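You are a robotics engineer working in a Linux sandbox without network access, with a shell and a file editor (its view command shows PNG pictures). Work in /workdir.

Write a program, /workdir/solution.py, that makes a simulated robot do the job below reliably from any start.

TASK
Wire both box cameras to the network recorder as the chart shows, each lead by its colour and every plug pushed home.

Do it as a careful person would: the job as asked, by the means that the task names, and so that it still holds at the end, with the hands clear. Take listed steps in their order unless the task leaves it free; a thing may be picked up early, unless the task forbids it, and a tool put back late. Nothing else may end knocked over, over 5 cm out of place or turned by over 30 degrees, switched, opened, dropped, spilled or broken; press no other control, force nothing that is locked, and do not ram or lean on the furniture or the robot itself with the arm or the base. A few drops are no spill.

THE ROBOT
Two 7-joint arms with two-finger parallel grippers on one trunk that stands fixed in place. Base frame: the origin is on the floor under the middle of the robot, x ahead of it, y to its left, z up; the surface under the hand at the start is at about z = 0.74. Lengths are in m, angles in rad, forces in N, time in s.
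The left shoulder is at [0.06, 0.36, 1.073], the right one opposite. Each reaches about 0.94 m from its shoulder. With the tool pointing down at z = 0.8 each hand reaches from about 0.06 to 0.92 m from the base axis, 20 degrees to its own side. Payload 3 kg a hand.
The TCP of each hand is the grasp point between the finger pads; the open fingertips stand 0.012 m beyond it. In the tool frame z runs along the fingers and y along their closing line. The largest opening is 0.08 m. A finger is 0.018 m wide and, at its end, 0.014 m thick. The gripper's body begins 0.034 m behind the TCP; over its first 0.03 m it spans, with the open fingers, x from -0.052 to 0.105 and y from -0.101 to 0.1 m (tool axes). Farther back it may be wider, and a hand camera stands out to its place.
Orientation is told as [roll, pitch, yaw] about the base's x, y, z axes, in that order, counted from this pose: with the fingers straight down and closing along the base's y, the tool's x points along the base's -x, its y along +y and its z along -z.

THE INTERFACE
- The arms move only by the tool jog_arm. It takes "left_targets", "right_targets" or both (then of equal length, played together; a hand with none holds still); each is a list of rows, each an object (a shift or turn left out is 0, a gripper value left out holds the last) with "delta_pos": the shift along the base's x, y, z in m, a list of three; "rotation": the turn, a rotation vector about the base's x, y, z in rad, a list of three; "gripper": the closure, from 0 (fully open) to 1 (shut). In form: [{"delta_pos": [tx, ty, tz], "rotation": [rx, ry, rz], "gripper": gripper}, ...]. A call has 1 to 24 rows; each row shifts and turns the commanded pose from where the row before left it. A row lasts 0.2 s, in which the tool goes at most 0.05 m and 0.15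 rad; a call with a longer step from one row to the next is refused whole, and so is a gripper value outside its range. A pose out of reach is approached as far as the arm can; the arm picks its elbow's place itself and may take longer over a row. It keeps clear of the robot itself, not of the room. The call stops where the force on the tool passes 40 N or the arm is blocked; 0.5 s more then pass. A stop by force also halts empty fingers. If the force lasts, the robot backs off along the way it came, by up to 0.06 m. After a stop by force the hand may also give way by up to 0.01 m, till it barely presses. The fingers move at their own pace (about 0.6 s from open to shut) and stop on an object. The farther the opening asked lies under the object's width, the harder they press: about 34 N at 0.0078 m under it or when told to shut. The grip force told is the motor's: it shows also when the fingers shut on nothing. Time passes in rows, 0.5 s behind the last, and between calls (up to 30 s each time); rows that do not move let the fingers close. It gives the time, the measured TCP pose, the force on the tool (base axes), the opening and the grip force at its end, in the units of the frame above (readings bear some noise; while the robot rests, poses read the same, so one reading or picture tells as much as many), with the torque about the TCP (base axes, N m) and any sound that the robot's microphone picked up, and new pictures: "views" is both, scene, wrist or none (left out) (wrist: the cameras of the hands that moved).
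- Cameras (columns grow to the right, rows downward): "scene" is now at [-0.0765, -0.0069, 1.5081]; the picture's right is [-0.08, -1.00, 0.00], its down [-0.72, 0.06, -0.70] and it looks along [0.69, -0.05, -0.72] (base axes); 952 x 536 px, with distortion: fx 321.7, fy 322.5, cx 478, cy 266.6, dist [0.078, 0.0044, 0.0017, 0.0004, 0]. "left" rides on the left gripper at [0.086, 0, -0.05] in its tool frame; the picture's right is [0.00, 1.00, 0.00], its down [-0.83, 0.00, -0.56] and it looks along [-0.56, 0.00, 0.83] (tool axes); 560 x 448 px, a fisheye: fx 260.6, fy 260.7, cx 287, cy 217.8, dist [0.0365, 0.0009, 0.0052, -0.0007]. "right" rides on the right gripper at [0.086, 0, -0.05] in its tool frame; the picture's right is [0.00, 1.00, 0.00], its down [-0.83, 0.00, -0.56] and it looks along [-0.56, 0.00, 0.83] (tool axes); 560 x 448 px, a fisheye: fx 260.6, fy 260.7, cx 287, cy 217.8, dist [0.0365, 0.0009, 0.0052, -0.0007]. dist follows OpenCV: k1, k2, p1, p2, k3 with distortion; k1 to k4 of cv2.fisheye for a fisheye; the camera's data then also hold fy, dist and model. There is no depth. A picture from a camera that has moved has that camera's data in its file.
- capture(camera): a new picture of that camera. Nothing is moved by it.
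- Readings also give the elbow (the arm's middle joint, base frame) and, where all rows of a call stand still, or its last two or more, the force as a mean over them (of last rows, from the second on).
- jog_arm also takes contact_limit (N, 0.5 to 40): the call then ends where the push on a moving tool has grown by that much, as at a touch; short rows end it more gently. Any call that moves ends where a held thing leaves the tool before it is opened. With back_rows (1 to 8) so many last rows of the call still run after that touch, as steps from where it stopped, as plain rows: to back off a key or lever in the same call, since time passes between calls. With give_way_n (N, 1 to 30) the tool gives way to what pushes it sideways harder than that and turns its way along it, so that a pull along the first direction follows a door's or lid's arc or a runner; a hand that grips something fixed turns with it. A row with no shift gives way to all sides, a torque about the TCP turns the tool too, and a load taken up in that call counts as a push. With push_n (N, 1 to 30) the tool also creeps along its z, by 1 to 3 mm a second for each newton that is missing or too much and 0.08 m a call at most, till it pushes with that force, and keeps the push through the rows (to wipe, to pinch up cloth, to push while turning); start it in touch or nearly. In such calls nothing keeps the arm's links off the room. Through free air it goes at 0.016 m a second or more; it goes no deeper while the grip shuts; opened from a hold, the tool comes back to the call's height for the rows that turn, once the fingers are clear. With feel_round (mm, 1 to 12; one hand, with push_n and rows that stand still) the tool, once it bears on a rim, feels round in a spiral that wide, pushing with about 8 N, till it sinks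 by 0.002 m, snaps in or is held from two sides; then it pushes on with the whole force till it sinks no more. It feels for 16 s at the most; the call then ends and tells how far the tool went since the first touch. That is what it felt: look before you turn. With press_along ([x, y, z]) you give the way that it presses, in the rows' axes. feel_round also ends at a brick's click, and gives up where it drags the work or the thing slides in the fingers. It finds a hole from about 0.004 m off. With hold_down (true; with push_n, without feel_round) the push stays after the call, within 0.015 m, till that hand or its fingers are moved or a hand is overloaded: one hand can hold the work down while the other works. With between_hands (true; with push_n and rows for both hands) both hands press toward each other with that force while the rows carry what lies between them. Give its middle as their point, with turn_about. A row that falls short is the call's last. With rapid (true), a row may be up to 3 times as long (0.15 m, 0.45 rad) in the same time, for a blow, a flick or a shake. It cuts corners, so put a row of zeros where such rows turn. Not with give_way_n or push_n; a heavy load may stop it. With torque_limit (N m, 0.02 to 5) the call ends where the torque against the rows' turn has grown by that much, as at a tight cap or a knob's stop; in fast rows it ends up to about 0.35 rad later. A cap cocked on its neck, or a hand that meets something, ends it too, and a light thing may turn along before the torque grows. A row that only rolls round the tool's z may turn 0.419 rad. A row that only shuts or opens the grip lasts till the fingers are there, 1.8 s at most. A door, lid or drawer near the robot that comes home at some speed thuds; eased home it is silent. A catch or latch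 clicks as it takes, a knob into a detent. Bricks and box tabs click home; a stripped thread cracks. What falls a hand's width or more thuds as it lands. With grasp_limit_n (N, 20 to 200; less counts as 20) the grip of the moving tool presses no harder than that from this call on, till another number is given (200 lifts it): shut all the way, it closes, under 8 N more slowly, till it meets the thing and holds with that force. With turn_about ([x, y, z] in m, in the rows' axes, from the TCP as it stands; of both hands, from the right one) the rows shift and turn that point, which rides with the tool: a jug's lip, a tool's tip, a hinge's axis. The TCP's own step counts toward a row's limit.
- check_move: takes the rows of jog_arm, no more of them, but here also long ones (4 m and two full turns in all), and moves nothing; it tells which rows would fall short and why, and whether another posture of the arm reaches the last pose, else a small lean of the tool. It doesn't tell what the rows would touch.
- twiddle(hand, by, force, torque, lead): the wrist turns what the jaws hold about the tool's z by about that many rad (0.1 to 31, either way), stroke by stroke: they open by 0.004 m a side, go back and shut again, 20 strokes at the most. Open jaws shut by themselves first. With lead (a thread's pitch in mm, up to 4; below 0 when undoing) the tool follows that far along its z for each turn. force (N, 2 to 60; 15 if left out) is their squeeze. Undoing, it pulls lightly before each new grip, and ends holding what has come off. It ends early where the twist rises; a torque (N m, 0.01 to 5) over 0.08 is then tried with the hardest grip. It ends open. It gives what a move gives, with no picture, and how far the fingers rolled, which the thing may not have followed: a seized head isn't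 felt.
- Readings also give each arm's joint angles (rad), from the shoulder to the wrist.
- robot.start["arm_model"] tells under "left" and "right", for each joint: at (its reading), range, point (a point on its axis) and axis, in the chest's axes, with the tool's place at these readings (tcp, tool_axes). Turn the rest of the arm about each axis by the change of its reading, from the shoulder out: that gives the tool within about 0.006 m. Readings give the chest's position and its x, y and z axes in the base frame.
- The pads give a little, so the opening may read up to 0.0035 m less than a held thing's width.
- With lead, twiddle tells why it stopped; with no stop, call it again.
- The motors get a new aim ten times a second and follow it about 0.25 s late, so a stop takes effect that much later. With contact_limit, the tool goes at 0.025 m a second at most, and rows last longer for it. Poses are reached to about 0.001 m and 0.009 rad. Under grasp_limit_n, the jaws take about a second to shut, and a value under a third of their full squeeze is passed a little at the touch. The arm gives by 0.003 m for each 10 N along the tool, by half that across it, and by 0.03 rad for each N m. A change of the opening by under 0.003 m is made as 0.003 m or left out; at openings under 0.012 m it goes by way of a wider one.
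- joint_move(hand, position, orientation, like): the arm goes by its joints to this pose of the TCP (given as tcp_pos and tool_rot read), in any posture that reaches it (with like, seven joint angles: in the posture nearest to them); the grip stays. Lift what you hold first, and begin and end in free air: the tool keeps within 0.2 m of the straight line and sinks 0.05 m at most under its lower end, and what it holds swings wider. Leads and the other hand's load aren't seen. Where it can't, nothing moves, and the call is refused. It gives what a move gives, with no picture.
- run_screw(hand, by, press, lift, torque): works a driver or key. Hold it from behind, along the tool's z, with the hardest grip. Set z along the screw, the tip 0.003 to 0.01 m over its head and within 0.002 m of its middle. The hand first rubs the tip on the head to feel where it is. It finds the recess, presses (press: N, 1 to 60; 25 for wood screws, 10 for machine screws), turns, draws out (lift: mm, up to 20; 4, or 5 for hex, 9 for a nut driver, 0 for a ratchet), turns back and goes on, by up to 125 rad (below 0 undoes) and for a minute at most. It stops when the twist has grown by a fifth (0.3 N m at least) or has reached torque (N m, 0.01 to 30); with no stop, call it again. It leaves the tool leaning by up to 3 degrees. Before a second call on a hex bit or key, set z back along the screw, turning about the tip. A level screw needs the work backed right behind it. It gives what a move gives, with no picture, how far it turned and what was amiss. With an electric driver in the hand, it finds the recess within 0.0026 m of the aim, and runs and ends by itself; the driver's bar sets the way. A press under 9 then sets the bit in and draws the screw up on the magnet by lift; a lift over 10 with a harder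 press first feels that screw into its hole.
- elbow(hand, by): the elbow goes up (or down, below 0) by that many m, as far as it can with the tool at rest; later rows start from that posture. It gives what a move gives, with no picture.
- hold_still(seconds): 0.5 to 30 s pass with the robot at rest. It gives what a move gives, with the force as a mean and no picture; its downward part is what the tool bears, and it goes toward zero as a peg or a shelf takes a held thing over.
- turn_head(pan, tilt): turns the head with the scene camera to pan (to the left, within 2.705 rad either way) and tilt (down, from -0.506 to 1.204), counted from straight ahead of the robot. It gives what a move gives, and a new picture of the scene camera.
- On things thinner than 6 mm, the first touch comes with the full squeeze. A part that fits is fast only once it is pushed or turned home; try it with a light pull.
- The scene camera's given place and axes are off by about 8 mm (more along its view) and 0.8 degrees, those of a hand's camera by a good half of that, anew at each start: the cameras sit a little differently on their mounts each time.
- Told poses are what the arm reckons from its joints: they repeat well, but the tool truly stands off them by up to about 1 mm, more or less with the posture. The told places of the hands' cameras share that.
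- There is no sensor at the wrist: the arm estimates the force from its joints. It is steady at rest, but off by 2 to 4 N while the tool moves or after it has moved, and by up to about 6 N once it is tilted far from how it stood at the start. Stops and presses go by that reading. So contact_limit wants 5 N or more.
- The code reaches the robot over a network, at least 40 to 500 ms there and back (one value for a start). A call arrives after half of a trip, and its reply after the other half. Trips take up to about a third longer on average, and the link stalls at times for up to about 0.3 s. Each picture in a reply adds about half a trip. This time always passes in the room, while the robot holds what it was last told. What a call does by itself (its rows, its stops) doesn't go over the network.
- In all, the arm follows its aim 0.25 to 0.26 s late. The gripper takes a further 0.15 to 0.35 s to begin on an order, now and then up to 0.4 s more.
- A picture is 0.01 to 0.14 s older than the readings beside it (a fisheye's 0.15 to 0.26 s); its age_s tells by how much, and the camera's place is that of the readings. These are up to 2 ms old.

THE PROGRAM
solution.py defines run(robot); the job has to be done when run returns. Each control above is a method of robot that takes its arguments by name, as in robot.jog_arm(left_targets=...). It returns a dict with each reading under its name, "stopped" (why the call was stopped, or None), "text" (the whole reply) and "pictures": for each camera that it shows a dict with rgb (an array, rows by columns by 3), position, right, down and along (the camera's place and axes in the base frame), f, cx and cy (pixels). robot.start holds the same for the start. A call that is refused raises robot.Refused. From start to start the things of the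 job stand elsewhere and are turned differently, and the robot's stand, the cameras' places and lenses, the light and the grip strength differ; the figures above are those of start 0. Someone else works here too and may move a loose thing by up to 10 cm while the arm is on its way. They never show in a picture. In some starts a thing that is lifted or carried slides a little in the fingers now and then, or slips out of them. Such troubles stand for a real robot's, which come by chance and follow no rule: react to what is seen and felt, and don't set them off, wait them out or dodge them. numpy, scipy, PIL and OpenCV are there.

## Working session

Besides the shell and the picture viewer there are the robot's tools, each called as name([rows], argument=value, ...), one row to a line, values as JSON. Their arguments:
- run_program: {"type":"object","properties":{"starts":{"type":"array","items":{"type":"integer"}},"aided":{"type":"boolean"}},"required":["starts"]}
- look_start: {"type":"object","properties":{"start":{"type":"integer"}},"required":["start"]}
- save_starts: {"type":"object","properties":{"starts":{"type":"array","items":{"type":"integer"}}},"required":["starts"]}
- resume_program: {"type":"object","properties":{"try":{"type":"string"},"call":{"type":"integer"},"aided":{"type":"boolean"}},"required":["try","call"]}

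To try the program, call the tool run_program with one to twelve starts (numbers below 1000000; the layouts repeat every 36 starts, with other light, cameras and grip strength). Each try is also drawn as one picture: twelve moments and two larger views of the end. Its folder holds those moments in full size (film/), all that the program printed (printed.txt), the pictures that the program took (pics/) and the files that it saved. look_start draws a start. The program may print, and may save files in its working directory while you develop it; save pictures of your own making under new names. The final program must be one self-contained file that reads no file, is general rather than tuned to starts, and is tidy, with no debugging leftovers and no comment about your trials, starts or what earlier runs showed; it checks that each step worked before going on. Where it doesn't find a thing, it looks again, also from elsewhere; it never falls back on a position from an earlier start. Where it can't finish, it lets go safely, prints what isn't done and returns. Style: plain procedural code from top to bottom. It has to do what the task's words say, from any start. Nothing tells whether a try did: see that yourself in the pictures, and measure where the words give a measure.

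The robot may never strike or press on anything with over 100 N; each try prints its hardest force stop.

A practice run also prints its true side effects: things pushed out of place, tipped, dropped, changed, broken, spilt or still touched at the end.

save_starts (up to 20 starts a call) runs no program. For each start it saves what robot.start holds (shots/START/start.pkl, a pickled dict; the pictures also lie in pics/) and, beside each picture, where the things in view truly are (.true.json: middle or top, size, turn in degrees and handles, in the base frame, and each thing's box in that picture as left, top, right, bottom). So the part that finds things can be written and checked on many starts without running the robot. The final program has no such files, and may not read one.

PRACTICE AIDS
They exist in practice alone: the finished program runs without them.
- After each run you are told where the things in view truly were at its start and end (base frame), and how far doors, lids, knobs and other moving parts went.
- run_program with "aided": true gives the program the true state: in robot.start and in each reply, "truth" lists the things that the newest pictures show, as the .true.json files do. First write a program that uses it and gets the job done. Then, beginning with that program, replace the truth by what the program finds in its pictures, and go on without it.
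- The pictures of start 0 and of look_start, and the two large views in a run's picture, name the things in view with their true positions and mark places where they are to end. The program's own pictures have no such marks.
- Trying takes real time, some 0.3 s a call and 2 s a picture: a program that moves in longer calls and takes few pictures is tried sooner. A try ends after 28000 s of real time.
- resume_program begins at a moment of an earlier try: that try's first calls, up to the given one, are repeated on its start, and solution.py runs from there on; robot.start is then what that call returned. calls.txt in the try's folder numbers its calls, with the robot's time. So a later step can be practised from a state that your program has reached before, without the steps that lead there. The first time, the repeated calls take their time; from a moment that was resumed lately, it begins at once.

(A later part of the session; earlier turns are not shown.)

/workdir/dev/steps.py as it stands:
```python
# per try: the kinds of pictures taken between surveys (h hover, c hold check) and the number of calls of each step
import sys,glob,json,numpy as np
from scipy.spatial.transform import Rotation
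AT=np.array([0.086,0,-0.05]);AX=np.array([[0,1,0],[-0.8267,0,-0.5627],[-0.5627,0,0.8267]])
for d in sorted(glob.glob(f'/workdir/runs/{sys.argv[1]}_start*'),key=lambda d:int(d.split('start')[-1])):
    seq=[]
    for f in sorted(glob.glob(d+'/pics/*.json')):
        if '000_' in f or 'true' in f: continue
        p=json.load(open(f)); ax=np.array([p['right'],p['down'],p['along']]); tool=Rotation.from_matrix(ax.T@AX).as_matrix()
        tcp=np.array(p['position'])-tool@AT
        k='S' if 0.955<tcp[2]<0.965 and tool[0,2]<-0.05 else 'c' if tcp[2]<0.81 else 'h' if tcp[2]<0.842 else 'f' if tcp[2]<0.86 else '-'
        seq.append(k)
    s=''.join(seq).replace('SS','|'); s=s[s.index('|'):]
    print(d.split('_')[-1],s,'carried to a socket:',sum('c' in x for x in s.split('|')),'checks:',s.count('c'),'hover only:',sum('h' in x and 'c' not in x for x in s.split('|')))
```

View /workdir/dev/t.png

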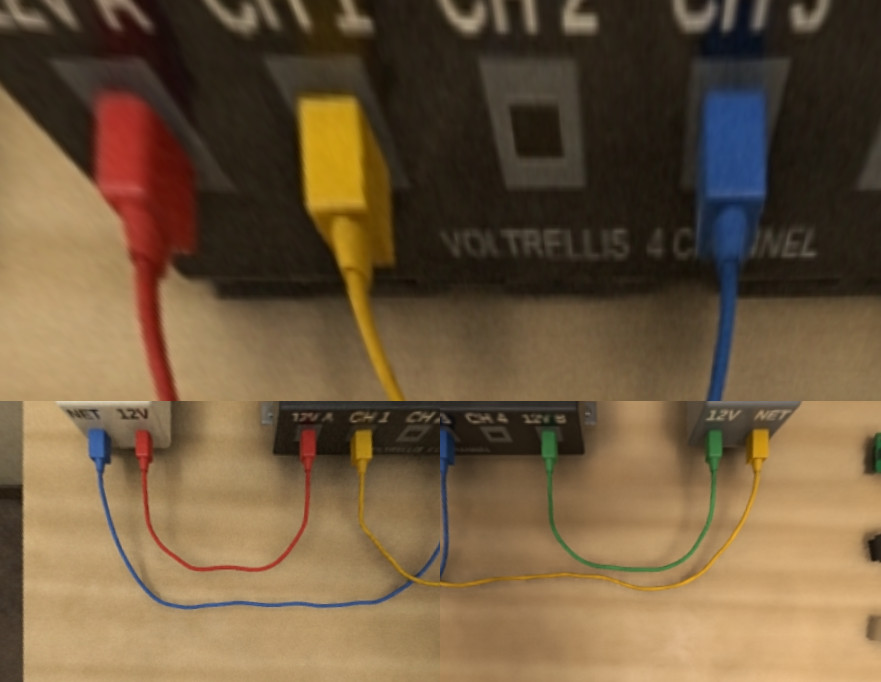

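run_program(starts=[262802,263489,264177,264871,265558,266246,266931,267617,268302,268987,269673,270358], aided=false)

```text
start 262802: the program ran to its end; ended at 410 s after 224 calls; force stops 0; side effects: none; picture: runs/029_start262802/film.png
truly, at the start (base frame, m): blue network lead middle [0.577, 0.188, 0.743]; blue network plug middle [0.693, 0.338, 0.746], turned -85.0 degrees; blue network plug middle [0.718, 0.055, 0.746], turned -89.0 degrees; red power lead middle [0.571, 0.116, 0.743]; red power plug middle [0.66, 0.185, 0.746], turned -96.0 degrees; red power plug middle [0.644, 0.032, 0.746], turned -96.0 degrees; yellow network lead middle [0.577, -0.13, 0.742]; yellow network plug middle [0.66, -0.302, 0.746], turned -106.0 degrees; yellow network plug middle [0.739, -0.028, 0.746], turned -106.0 degrees; green power lead middle [0.583, -0.175, 0.743]; green power plug middle [0.679, -0.233, 0.746], turned -77.0 degrees; green power plug middle [0.644, -0.082, 0.746], turned -77.0 degrees; sensor block middle [0.588, -0.469, 0.75], turned -98.0 degrees; sensor cradle middle [0.678, -0.469, 0.749], turned -80.0 degrees; camera board middle [0.778, -0.474, 0.756], turned -90.0 degrees
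truly, at the end (base frame, m): blue network lead middle [0.651, 0.161, 0.754]; blue network plug middle [0.767, 0.332, 0.78], turned -90.0 degrees; blue network plug middle [0.767, -0.014, 0.78], turned -90.0 degrees; red power lead middle [0.685, 0.213, 0.769]; red power plug middle [0.765, 0.29, 0.78], turned -90.0 degrees; red power plug middle [0.765, 0.136, 0.78], turned -90.0 degrees; yellow network lead middle [0.665, -0.113, 0.754]; yellow network plug middle [0.766, -0.31, 0.78], turned -90.0 degrees; yellow network plug middle [0.766, 0.086, 0.78], turned -90.0 degrees; green power lead middle [0.685, -0.191, 0.772]; green power plug middle [0.765, -0.268, 0.78], turned -90.0 degrees; green power plug middle [0.764, -0.114, 0.781], turned -90.0 degrees; sensor block middle [0.588, -0.469, 0.75], turned -98.0 degrees; sensor cradle middle [0.678, -0.469, 0.749], turned -80.0 degrees; camera board middle [0.778, -0.474, 0.756], turned -90.0 degrees; dome base middle [0.64, -0.598, 0.756], turned -65.0 degrees
Both cameras are wired.

start 263489: the program ran to its end; ended at 343 s after 185 calls; force stops 0; side effects: none; picture: runs/029_start263489/film.png
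truly, at the start (base frame, m): blue network lead middle [0.535, 0.271, 0.742]; blue network plug middle [0.68, 0.395, 0.746], turned -98.0 degrees; blue network plug middle [0.642, 0.113, 0.746], turned -98.0 degrees; red power lead middle [0.639, 0.288, 0.743]; red power plug middle [0.732, 0.35, 0.746], turned -100.0 degrees; red power plug middle [0.705, 0.197, 0.746], turned -100.0 degrees; yellow network lead middle [0.496, -0.073, 0.742]; yellow network plug middle [0.59, -0.24, 0.746], turned -102.0 degrees; yellow network plug middle [0.651, 0.039, 0.746], turned -102.0 degrees; green power lead middle [0.638, -0.058, 0.743]; green power plug middle [0.7, -0.151, 0.746], turned -102.0 degrees; green power plug middle [0.733, 0.001, 0.746], turned -102.0 degrees; sensor block middle [0.588, -0.419, 0.75], turned -98.0 degrees; sensor cradle middle [0.678, -0.419, 0.749], turned -80.0 degrees; camera board middle [0.778, -0.424, 0.756], turned -90.0 degrees; dome base middle [0.64, -0.548, 0.756], turned -65.0 degrees
truly, at the end (base frame, m): blue network lead middle [0.651, 0.211, 0.753]; blue network plug middle [0.766, 0.382, 0.78], turned -90.0 degrees; blue network plug middle [0.766, 0.036, 0.779], turned -90.0 degrees; red power lead middle [0.685, 0.263, 0.768]; red power plug middle [0.765, 0.34, 0.78], turned -90.0 degrees; red power plug middle [0.765, 0.186, 0.78], turned -90.0 degrees; yellow network lead middle [0.665, -0.062, 0.755]; yellow network plug middle [0.767, -0.259, 0.78], turned -90.0 degrees; yellow network plug middle [0.766, 0.136, 0.78], turned -90.0 degrees; green power lead middle [0.685, -0.141, 0.767]; green power plug middle [0.765, -0.218, 0.78], turned -89.0 degrees; green power plug middle [0.765, -0.064, 0.78],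 turned -90.0 degrees; sensor block middle [0.588, -0.419, 0.75], turned -98.0 degrees; sensor cradle middle [0.678, -0.419, 0.749], turned -80.0 degrees; camera board middle [0.778, -0.424, 0.756], turned -90.0 degrees; dome base middle [0.64, -0.548, 0.756], turned -65.0 degrees
Both cameras are wired.

start 264177: the program ran to its end; ended at 393 s after 183 calls; force stops 0; side effects: none; picture: runs/029_start264177/film.png
truly, at the start (base frame, m): blue network lead middle [0.601, 0.19, 0.742]; blue network plug middle [0.725, 0.335, 0.746], turned -89.0 degrees; blue network plug middle [0.731, 0.05, 0.746], turned -89.0 degrees; red power lead middle [0.605, 0.174, 0.743]; red power plug middle [0.682, 0.256, 0.746], turned -87.0 degrees; red power plug middle [0.689, 0.101, 0.746], turned -87.0 degrees; yellow network lead middle [0.572, -0.153, 0.742]; yellow network plug middle [0.686, -0.307, 0.746], turned -100.0 degrees; yellow network plug middle [0.715, -0.024, 0.746], turned -93.0 degrees; green power lead middle [0.551, -0.175, 0.745]; green power plug middle [0.64, -0.236, 0.746], turned -79.0 degrees; green power plug middle [0.622, -0.09, 0.746], turned -82.0 degrees; sensor block middle [0.588, -0.469, 0.75], turned -98.0 degrees; sensor cradle middle [0.678, -0.469, 0.749], turned -80.0 degrees
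truly, at the end (base frame, m): blue network lead middle [0.651, 0.161, 0.753]; blue network plug middle [0.766, 0.332, 0.78], turned -90.0 degrees; blue network plug middle [0.766, -0.013, 0.78], turned -90.0 degrees; red power lead middle [0.684, 0.213, 0.771]; red power plug middle [0.765, 0.29, 0.78], turned -90.0 degrees; red power plug middle [0.764, 0.136, 0.781], turned -90.0 degrees; yellow network lead middle [0.665, -0.112, 0.755]; yellow network plug middle [0.767, -0.31, 0.78], turned -90.0 degrees; yellow network plug middle [0.766, 0.086, 0.78], turned -90.0 degrees; green power lead middle [0.685, -0.191, 0.768]; green power plug middle [0.765, -0.268, 0.78], turned -89.0 degrees; green power plug middle [0.765, -0.114, 0.78], turned -90.0 degrees; sensor block middle [0.588, -0.469, 0.75], turned -98.0 degrees; sensor cradle middle [0.678, -0.469, 0.749], turned -80.0 degrees; camera board middle [0.778, -0.474, 0.756], turned -90.0 degrees; dome base middle [0.64, -0.598, 0.756], turned -65.0 degrees
Both cameras are wired.

start 264871: the program ran to its end; ended at 309 s after 165 calls; force stops 0; side effects: none; picture: runs/029_start264871/film.png
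truly, at the start (base frame, m): blue network lead middle [0.563, 0.202, 0.742]; blue network plug middle [0.685, 0.35, 0.746], turned -87.0 degrees; blue network plug middle [0.698, 0.066, 0.746], turned -87.0 degrees; red power lead middle [0.544, 0.149, 0.744]; red power plug middle [0.656, 0.158, 0.746], turned -129.0 degrees; red power plug middle [0.557, 0.038, 0.746], turned -128.0 degrees; yellow network lead middle [0.572, -0.178, 0.742]; yellow network plug middle [0.67, -0.342, 0.746], turned -101.0 degrees; yellow network plug middle [0.725, -0.063, 0.746], turned -101.0 degrees; green power lead middle [0.585, -0.162, 0.743]; green power plug middle [0.684, -0.214, 0.746], turned -74.0 degrees; green power plug middle [0.641, -0.065, 0.746], turned -74.0 degrees; sensor block middle [0.588, -0.469, 0.75], turned -98.0 degrees; sensor cradle middle [0.678, -0.469, 0.749], turned -80.0 degrees; camera board middle [0.778, -0.474, 0.756], turned -90.0 degrees; dome base middle [0.64, -0.598, 0.756], turned -65.0 degrees
truly, at the end (base frame, m): blue network lead middle [0.652, 0.161, 0.754]; blue network plug middle [0.766, 0.332, 0.78], turned -90.0 degrees; blue network plug middle [0.766, -0.014, 0.78], turned -90.0 degrees; red power lead middle [0.685, 0.213, 0.769]; red power plug middle [0.764, 0.29, 0.78], turned -90.0 degrees; red power plug middle [0.764, 0.136, 0.781], turned -90.0 degrees; yellow network lead middle [0.665, -0.112, 0.755]; yellow network plug middle [0.767, -0.309, 0.78], turned -90.0 degrees; yellow network plug middle [0.766, 0.086, 0.78], turned -90.0 degrees; green power lead middle [0.685, -0.191, 0.768]; green power plug middle [0.765, -0.268, 0.78], turned -89.0 degrees; green power plug middle [0.765, -0.114, 0.78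], turned -90.0 degrees; sensor block middle [0.588, -0.469, 0.75], turned -98.0 degrees; sensor cradle middle [0.678, -0.469, 0.749], turned -80.0 degrees; camera board middle [0.778, -0.474, 0.756], turned -90.0 degrees; dome base middle [0.64, -0.598, 0.756], turned -65.0 degrees
Both cameras are wired.

start 265558: the program ran to its end; ended at 384 s after 195 calls; force stops 0; side effects: none; picture: runs/029_start265558/film.png
truly, at the start (base frame, m): blue network lead middle [0.537, 0.263, 0.742]; blue network plug middle [0.703, 0.357, 0.746], turned -109.0 degrees; blue network plug middle [0.612, 0.087, 0.746], turned -109.0 degrees; red power lead middle [0.617, 0.214, 0.743]; red power plug middle [0.674, 0.31, 0.746], turned -74.0 degrees; red power plug middle [0.716, 0.161, 0.746], turned -74.0 degrees; yellow network lead middle [0.569, -0.17, 0.743]; yellow network plug middle [0.699, -0.309, 0.746], turned -89.0 degrees; yellow network plug middle [0.694, -0.024, 0.746], turned -88.0 degrees; green power lead middle [0.554, -0.114, 0.743]; green power plug middle [0.657, -0.153, 0.746], turned -66.0 degrees; green power plug middle [0.598, -0.01, 0.746], turned -67.0 degrees; sensor block middle [0.588, -0.469, 0.75], turned -98.0 degrees; sensor cradle middle [0.678, -0.469, 0.749], turned -80.0 degrees; camera board middle [0.778, -0.474, 0.756], turned -90.0 degrees; dome base middle [0.64, -0.598, 0.756], turned -65.0 degrees
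truly, at the end (base frame, m): blue network lead middle [0.652, 0.161, 0.753]; blue network plug middle [0.766, 0.332, 0.78], turned -90.0 degrees; blue network plug middle [0.767, -0.013, 0.78], turned -90.0 degrees; red power lead middle [0.685, 0.213, 0.769]; red power plug middle [0.765, 0.29, 0.78], turned -90.0 degrees; red power plug middle [0.765, 0.136, 0.78], turned -90.0 degrees; yellow network lead middle [0.672, -0.125, 0.76]; yellow network plug middle [0.767, -0.31, 0.78], turned -90.0 degrees; yellow network plug middle [0.766, 0.086, 0.78], turned -90.0 degrees; green power lead middle [0.687, -0.188, 0.763]; green power plug middle [0.765, -0.268, 0.78], turned -90.0 degrees; green power plug middle [0.765, -0.114, 0.78], turned -90.0 degrees; sensor block middle [0.588, -0.469, 0.75], turned -98.0 degrees; sensor cradle middle [0.678, -0.469, 0.749], turned -80.0 degrees; camera board middle [0.778, -0.474, 0.756], turned -90.0 degrees; dome base middle [0.64, -0.598, 0.756], turned -65.0 degrees
Both cameras are wired.

start 266246: the program ran to its end; ended at 378 s after 196 calls; force stops 0; side effects: none; picture: runs/029_start266246/film.png
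truly, at the start (base frame, m): blue network lead middle [0.605, 0.211, 0.742]; blue network plug middle [0.747, 0.336, 0.746], turned -94.0 degrees; blue network plug middle [0.712, 0.054, 0.746], turned -98.0 degrees; red power lead middle [0.592, 0.215, 0.745]; red power plug middle [0.674, 0.282, 0.746], turned -97.0 degrees; red power plug middle [0.672, 0.141, 0.746], turned -89.0 degrees; yellow network lead middle [0.562, -0.131, 0.742]; yellow network plug middle [0.64, -0.306, 0.746], turned -108.0 degrees; yellow network plug middle [0.727, -0.035, 0.746], turned -108.0 degrees; green power lead middle [0.55, -0.038, 0.744]; green power plug middle [0.622, -0.123, 0.746], turned -95.0 degrees; green power plug middle [0.637, 0.032, 0.746], turned -96.0 degrees; sensor block middle [0.588, -0.469, 0.75], turned -98.0 degrees
truly, at the end (base frame, m): blue network lead middle [0.651, 0.161, 0.754]; blue network plug middle [0.766, 0.332, 0.78], turned -90.0 degrees; blue network plug middle [0.767, -0.013, 0.78], turned -90.0 degrees; red power lead middle [0.685, 0.213, 0.769]; red power plug middle [0.765, 0.29, 0.78], turned -90.0 degrees; red power plug middle [0.765, 0.136, 0.78], turned -90.0 degrees; yellow network lead middle [0.665, -0.112, 0.755]; yellow network plug middle [0.767, -0.31, 0.78], turned -90.0 degrees; yellow network plug middle [0.767, 0.086, 0.78], turned -90.0 degrees; green power lead middle [0.685, -0.19, 0.77]; green power plug middle [0.765, -0.268, 0.78], turned -90.0 degrees; green power plug middle [0.765, -0.114, 0.78], turned -90.0 degrees; sensor block middle [0.588, -0.469, 0.75], turned -98.0 degrees; sensor cradle middle [0.678, -0.469, 0.749], turned -80.0 degrees; camera board middle [0.778, -0.474, 0.756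], turned -90.0 degrees; dome base middle [0.64, -0.598, 0.756], turned -65.0 degrees
Both cameras are wired.

start 266931: the program ran to its end; ended at 409 s after 207 calls; force stops 0; side effects: none; picture: runs/029_start266931/film.png
truly, at the start (base frame, m): blue network lead middle [0.606, 0.098, 0.742]; blue network plug middle [0.756, 0.216, 0.746], turned -100.0 degrees; blue network plug middle [0.706, -0.064, 0.746], turned -100.0 degrees; red power lead middle [0.614, 0.062, 0.743]; red power plug middle [0.693, 0.141, 0.746], turned -89.0 degrees; red power plug middle [0.697, -0.014, 0.746], turned -89.0 degrees; yellow network lead middle [0.563, -0.334, 0.742]; yellow network plug middle [0.735, -0.417, 0.746], turned -67.0 degrees; yellow network plug middle [0.626, -0.154, 0.746], turned -68.0 degrees; green power lead middle [0.628, -0.267, 0.743]; green power plug middle [0.711, -0.343, 0.746], turned -89.0 degrees; green power plug middle [0.707, -0.188, 0.746], turned -89.0 degrees; sensor block middle [0.588, -0.569, 0.75], turned -98.0 degrees; sensor cradle middle [0.678, -0.569, 0.749], turned -80.0 degrees
truly, at the end (base frame, m): blue network lead middle [0.651, 0.061, 0.754]; blue network plug middle [0.766, 0.232, 0.78], turned -90.0 degrees; blue network plug middle [0.767, -0.113, 0.78], turned -90.0 degrees; red power lead middle [0.685, 0.113, 0.768]; red power plug middle [0.765, 0.19, 0.78], turned -90.0 degrees; red power plug middle [0.765, 0.036, 0.78], turned -90.0 degrees; yellow network lead middle [0.665, -0.211, 0.755]; yellow network plug middle [0.767, -0.41, 0.78], turned -90.0 degrees; yellow network plug middle [0.767, -0.013, 0.78], turned -90.0 degrees; green power lead middle [0.685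, -0.29, 0.768]; green power plug middle [0.765, -0.367, 0.78], turned -91.0 degrees; green power plug middle [0.765, -0.214, 0.78], turned -91.0 degrees; sensor block middle [0.588, -0.569, 0.75], turned -98.0 degrees; sensor cradle middle [0.678, -0.569, 0.749], turned -80.0 degrees
Both cameras are wired.

start 267617: the program ran to its end; ended at 350 s after 185 calls; force stops 0; side effects: none; picture: runs/029_start267617/film.png
truly, at the start (base frame, m): blue network lead middle [0.505, 0.116, 0.742]; blue network plug middle [0.599, 0.282, 0.746], turned -78.0 degrees; blue network plug middle [0.659, 0.004, 0.746], turned -78.0 degrees; red power lead middle [0.6, 0.14, 0.743]; red power plug middle [0.653, 0.238, 0.746], turned -72.0 degrees; red power plug middle [0.7, 0.091, 0.746], turned -72.0 degrees; yellow network lead middle [0.517, -0.259, 0.743]; yellow network plug middle [0.663, -0.381, 0.746], turned -81.0 degrees; yellow network plug middle [0.622, -0.099, 0.746], turned -82.0 degrees; green power lead middle [0.512, -0.141, 0.743]; green power plug middle [0.595, -0.215, 0.746], turned -86.0 degrees; green power plug middle [0.589, -0.056, 0.746], turned -85.0 degrees; sensor block middle [0.588, -0.519, 0.75], turned -98.0 degrees; sensor cradle middle [0.678, -0.519, 0.749], turned -80.0 degrees
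truly, at the end (base frame, m): blue network lead middle [0.651, 0.111, 0.754]; blue network plug middle [0.766, 0.282, 0.78], turned -90.0 degrees; blue network plug middle [0.767, -0.063, 0.78], turned -90.0 degrees; red power lead middle [0.685, 0.163, 0.769]; red power plug middle [0.765, 0.24, 0.78], turned -90.0 degrees; red power plug middle [0.765, 0.086, 0.78], turned -90.0 degrees; yellow network lead middle [0.665, -0.162, 0.755]; yellow network plug middle [0.767, -0.36, 0.78], turned -90.0 degrees; yellow network plug middle [0.767, 0.037, 0.78], turned -90.0 degrees; green power lead middle [0.685, -0.24, 0.769]; green power plug middle [0.765, -0.318, 0.78], turned -90.0 degrees; green power plug middle [0.765, -0.164, 0.78], turned -90.0 degrees; sensor block middle [0.588, -0.519, 0.75], turned -98.0 degrees; sensor cradle middle [0.678, -0.519, 0.749], turned -80.0 degrees; camera board middle [0.778, -0.524, 0.756], turned -90.0 degrees
Both cameras are wired.

start 268302: the program ran to its end; ended at 342 s after 166 calls; force stops 0; side effects: none; picture: runs/029_start268302/film.png
truly, at the start (base frame, m): blue network lead middle [0.516, 0.166, 0.742]; blue network plug middle [0.611, 0.332, 0.746], turned -78.0 degrees; blue network plug middle [0.67, 0.053, 0.746], turned -78.0 degrees; red power lead middle [0.566, 0.183, 0.743]; red power plug middle [0.613, 0.285, 0.746], turned -69.0 degrees; red power plug middle [0.67, 0.14, 0.746], turned -69.0 degrees; yellow network lead middle [0.551, -0.213, 0.742]; yellow network plug middle [0.674, -0.359, 0.746], turned -91.0 degrees; yellow network plug middle [0.681, -0.074, 0.746], turned -92.0 degrees; green power lead middle [0.63, -0.036, 0.744]; green power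 plug middle [0.682, -0.135, 0.746], turned -108.0 degrees; green power plug middle [0.731, 0.012, 0.746], turned -108.0 degrees; sensor block middle [0.588, -0.469, 0.75], turned -98.0 degrees; sensor cradle middle [0.678, -0.469, 0.749], turned -80.0 degrees; camera board middle [0.778, -0.474, 0.756], turned -90.0 degrees
truly, at the end (base frame, m): blue network lead middle [0.651, 0.161, 0.754]; blue network plug middle [0.766, 0.332, 0.78], turned -90.0 degrees; blue network plug middle [0.767, -0.013, 0.78], turned -90.0 degrees; red power lead middle [0.685, 0.213, 0.769]; red power plug middle [0.765, 0.29, 0.78], turned -90.0 degrees; red power plug middle [0.765, 0.136, 0.78], turned -90.0 degrees; yellow network lead middle [0.665, -0.112, 0.755]; yellow network plug middle [0.767, -0.31, 0.78], turned -90.0 degrees; yellow network plug middle [0.767, 0.086, 0.78], turned -90.0 degrees; green power lead middle [0.685, -0.191, 0.769]; green power plug middle [0.765, -0.268, 0.78], turned -90.0 degrees; green power plug middle [0.765, -0.114, 0.78], turned -90.0 degrees; sensor block middle [0.588, -0.469, 0.75], turned -98.0 degrees; sensor cradle middle [0.678, -0.469, 0.749], turned -80.0 degrees; camera board middle [0.778, -0.474, 0.756], turned -90.0 degrees; dome base middle [0.64, -0.598, 0.756], turned -65.0 degrees
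Both cameras are wired.

start 268987: the program ran to its end; ended at 374 s after 186 calls; force stops 0; side effects: none; picture: runs/029_start268987/film.png
truly, at the start (base frame, m): blue network lead middle [0.54, 0.191, 0.742]; blue network plug middle [0.655, 0.343, 0.746], turned -86.0 degrees; blue network plug middle [0.677, 0.059, 0.746], turned -86.0 degrees; red power lead middle [0.55, 0.197, 0.743]; red power plug middle [0.63, 0.276, 0.746], turned -89.0 degrees; red power plug middle [0.632, 0.12, 0.746], turned -89.0 degrees; yellow network lead middle [0.554, -0.171, 0.742]; yellow network plug middle [0.672, -0.321, 0.746], turned -94.0 degrees; yellow network plug middle [0.689, -0.037, 0.746], turned -94.0 degrees; green power lead middle [0.594, -0.117, 0.743]; green power plug middle [0.704, -0.14, 0.746], turned -58.0 degrees; green power plug middle [0.622, -0.008, 0.747], turned -58.0 degrees; sensor block middle [0.588, -0.469, 0.75], turned -98.0 degrees; sensor cradle middle [0.678, -0.469, 0.749], turned -80.0 degrees; camera board middle [0.778, -0.474, 0.756], turned -90.0 degrees; dome base middle [0.64, -0.598, 0.756], turned -65.0 degrees
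truly, at the end (base frame, m): blue network lead middle [0.651, 0.161, 0.754]; blue network plug middle [0.766, 0.332, 0.78], turned -90.0 degrees; blue network plug middle [0.767, -0.014, 0.78], turned -90.0 degrees; red power lead middle [0.685, 0.213, 0.769]; red power plug middle [0.765, 0.29, 0.78], turned -90.0 degrees; red power plug middle [0.765, 0.136, 0.78], turned -90.0 degrees; yellow network lead middle [0.665, -0.112, 0.755]; yellow network plug middle [0.767, -0.309, 0.78], turned -90.0 degrees; yellow network plug middle [0.766, 0.086, 0.78], turned -90.0 degrees; green power lead middle [0.685, -0.19, 0.768]; green power plug middle [0.765, -0.268, 0.78], turned -90.0 degrees; green power plug middle [0.765, -0.114, 0.78], turned -90.0 degrees; sensor block middle [0.588, -0.469, 0.75], turned -98.0 degrees; sensor cradle middle [0.678, -0.469, 0.749], turned -80.0 degrees; camera board middle [0.778, -0.474, 0.756], turned -90.0 degrees; dome base middle [0.64, -0.598, 0.756], turned -65.0 degrees
Both cameras are wired.

start 269673: the program ran to its end; ended at 339 s after 173 calls; force stops 0; side effects: none; picture: runs/029_start269673/film.png
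truly, at the start (base frame, m): blue network lead middle [0.594, 0.206, 0.742]; blue network plug middle [0.723, 0.346, 0.746], turned -91.0 degrees; blue network plug middle [0.718, 0.061, 0.746], turned -91.0 degrees; red power lead middle [0.687, 0.224, 0.743]; red power plug middle [0.798, 0.233, 0.746], turned -129.0 degrees; red power plug middle [0.701, 0.112, 0.746], turned -129.0 degrees; yellow network lead middle [0.559, -0.204, 0.742]; yellow network plug middle [0.687, -0.346, 0.746], turned -90.0 degrees; yellow network plug middle [0.685, -0.061, 0.746], turned -90.0 degrees; green power lead middle [0.566, -0.179, 0.743]; green power plug middle [0.671, -0.218, 0.746], turned -66.0 degrees; green power plug middle [0.609, -0.076, 0.746], turned -66.0 degrees; sensor block middle [0.588, -0.469, 0.75], turned -98.0 degrees; sensor cradle middle [0.678, -0.469, 0.749], turned -80.0 degrees; camera board middle [0.778, -0.474, 0.756], turned -90.0 degrees
truly, at the end (base frame, m): blue network lead middle [0.651, 0.161, 0.753]; blue network plug middle [0.766, 0.332, 0.78], turned -90.0 degrees; blue network plug middle [0.767, -0.014, 0.78], turned -90.0 degrees; red power lead middle [0.685, 0.213, 0.769]; red power plug middle [0.765, 0.29, 0.78], turned -90.0 degrees; red power plug middle [0.765, 0.136, 0.78], turned -90.0 degrees; yellow network lead middle [0.665, -0.112, 0.755]; yellow network plug middle [0.767, -0.31, 0.78], turned -90.0 degrees; yellow network plug middle [0.766, 0.086, 0.78], turned -90.0 degrees; green power lead middle [0.685, -0.191, 0.771]; green power plug middle [0.765, -0.268, 0.78], turned -90.0 degrees; green power plug middle [0.764, -0.114, 0.781], turned -90.0 degrees; sensor block middle [0.588, -0.469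, 0.75], turned -98.0 degrees; sensor cradle middle [0.678, -0.469, 0.749], turned -80.0 degrees; camera board middle [0.778, -0.474, 0.756], turned -90.0 degrees; dome base middle [0.64, -0.598, 0.756], turned -65.0 degrees
Both cameras are wired.

start 270358: the program ran to its end; ended at 463 s after 238 calls; force stops 0; side effects: none; picture: runs/029_start270358/film.png
truly, at the start (base frame, m): blue network lead middle [0.557, 0.125, 0.743]; blue network plug middle [0.724, 0.22, 0.746], turned -108.0 degrees; blue network plug middle [0.63, -0.053, 0.747], turned -108.0 degrees; red power lead middle [0.619, -0.034, 0.743]; red power plug middle [0.651, 0.073, 0.746], turned -61.0 degrees; red power plug middle [0.727, -0.062, 0.746], turned -60.0 degrees; yellow network lead middle [0.545, -0.339, 0.743]; yellow network plug middle [0.705, -0.428, 0.746], turned -69.0 degrees; yellow network plug middle [0.627, -0.16, 0.747], turned -69.0 degrees; green power lead middle [0.576, -0.162, 0.743]; green power plug middle [0.629, -0.26, 0.746], turned -107.0 degrees; green power plug middle [0.676, -0.112, 0.746], turned -107.0 degrees; sensor block middle [0.588, -0.569, 0.75], turned -98.0 degrees; sensor cradle middle [0.678, -0.569, 0.749], turned -80.0 degrees
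truly, at the end (base frame, m): blue network lead middle [0.651, 0.061, 0.753]; blue network plug middle [0.767, 0.232, 0.78], turned -90.0 degrees; blue network plug middle [0.767, -0.114, 0.78], turned -90.0 degrees; red power lead middle [0.685, 0.113, 0.77]; red power plug middle [0.765, 0.19, 0.78], turned -90.0 degrees; red power plug middle [0.765, 0.036, 0.78], turned -90.0 degrees; yellow network lead middle [0.665, -0.212, 0.755]; yellow network plug middle [0.766, -0.41, 0.78], turned -90.0 degrees; yellow network plug middle [0.767, -0.014, 0.78], turned -90.0 degrees; green power lead middle [0.685, -0.29, 0.769]; green power plug middle [0.765, -0.368, 0.78], turned -90.0 degrees; green power plug middle [0.765, -0.214, 0.78], turned -90.0 degrees; sensor block middle [0.588, -0.569, 0.75], turned -98.0 degrees; sensor cradle middle [0.678, -0.569, 0.749], turned -80.0 degrees
Both cameras are wired.
```

```bash
cd /workdir/dev; python3 steps.py 029; python3 -c "
print([36*(12000+29*i)+l for i,l in enumerate((0,3,6,10,12,15,17,21,24,28,32,35))])"
```

```text
start262802 |h|hc|hc|h|h||hc||hc||hc||hc||hc||hc|fff carried to a socket: 8 checks: 8 hover only: 3
start263489 |hc|hc|hc|hc|hc|hc|h|hc|hc|fff carried to a socket: 8 checks: 8 hover only: 1
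start264177 |hc|hc|hc|hc|hc|hc|h|hc|hc|fff carried to a socket: 8 checks: 8 hover only: 1
start264871 |hc|hc|hc|hc|hc|hc|hc|hc|fff carried to a socket: 8 checks: 8 hover only: 0
start265558 |hc|hc|hc|hc|hc||hc|h|hc|hc|fff carried to a socket: 8 checks: 8 hover only: 1
start266246 |hc|hc|hc|hc|hc||hc|h|hc|hc|fff carried to a socket: 8 checks: 8 hover only: 1
start266931 |hc|hc|hc|hc|hc|hc|hc||hc|hc|hc|fff carried to a socket: 10 checks: 10 hover only: 0
start267617 |hc|hc|hc|hc|hc|hc|hc|hc|fff|fff carried to a socket: 8 checks: 8 hover only: 0
start268302 |hc|hc|hc|hc|hc|hc|hc|hc|fff carried to a socket: 8 checks: 8 hover only: 0
start268987 |hc|hc|hc|hc|hc|hc|h|hc|hc|fff carried to a socket: 8 checks: 8 hover only: 1
start269673 |hc|hc||hc|hc|hc|hc|hc|hc|fff carried to a socket: 8 checks: 8 hover only: 0
start270358 |h|h|hc|hc|h|h|hc|hc|hc|hc|hc|hc|fff carried to a socket: 8 checks: 8 hover only: 4
[432000, 433047, 434094, 435142, 436188, 437235, 438281, 439329, 440376, 441424, 442472, 443519]
```

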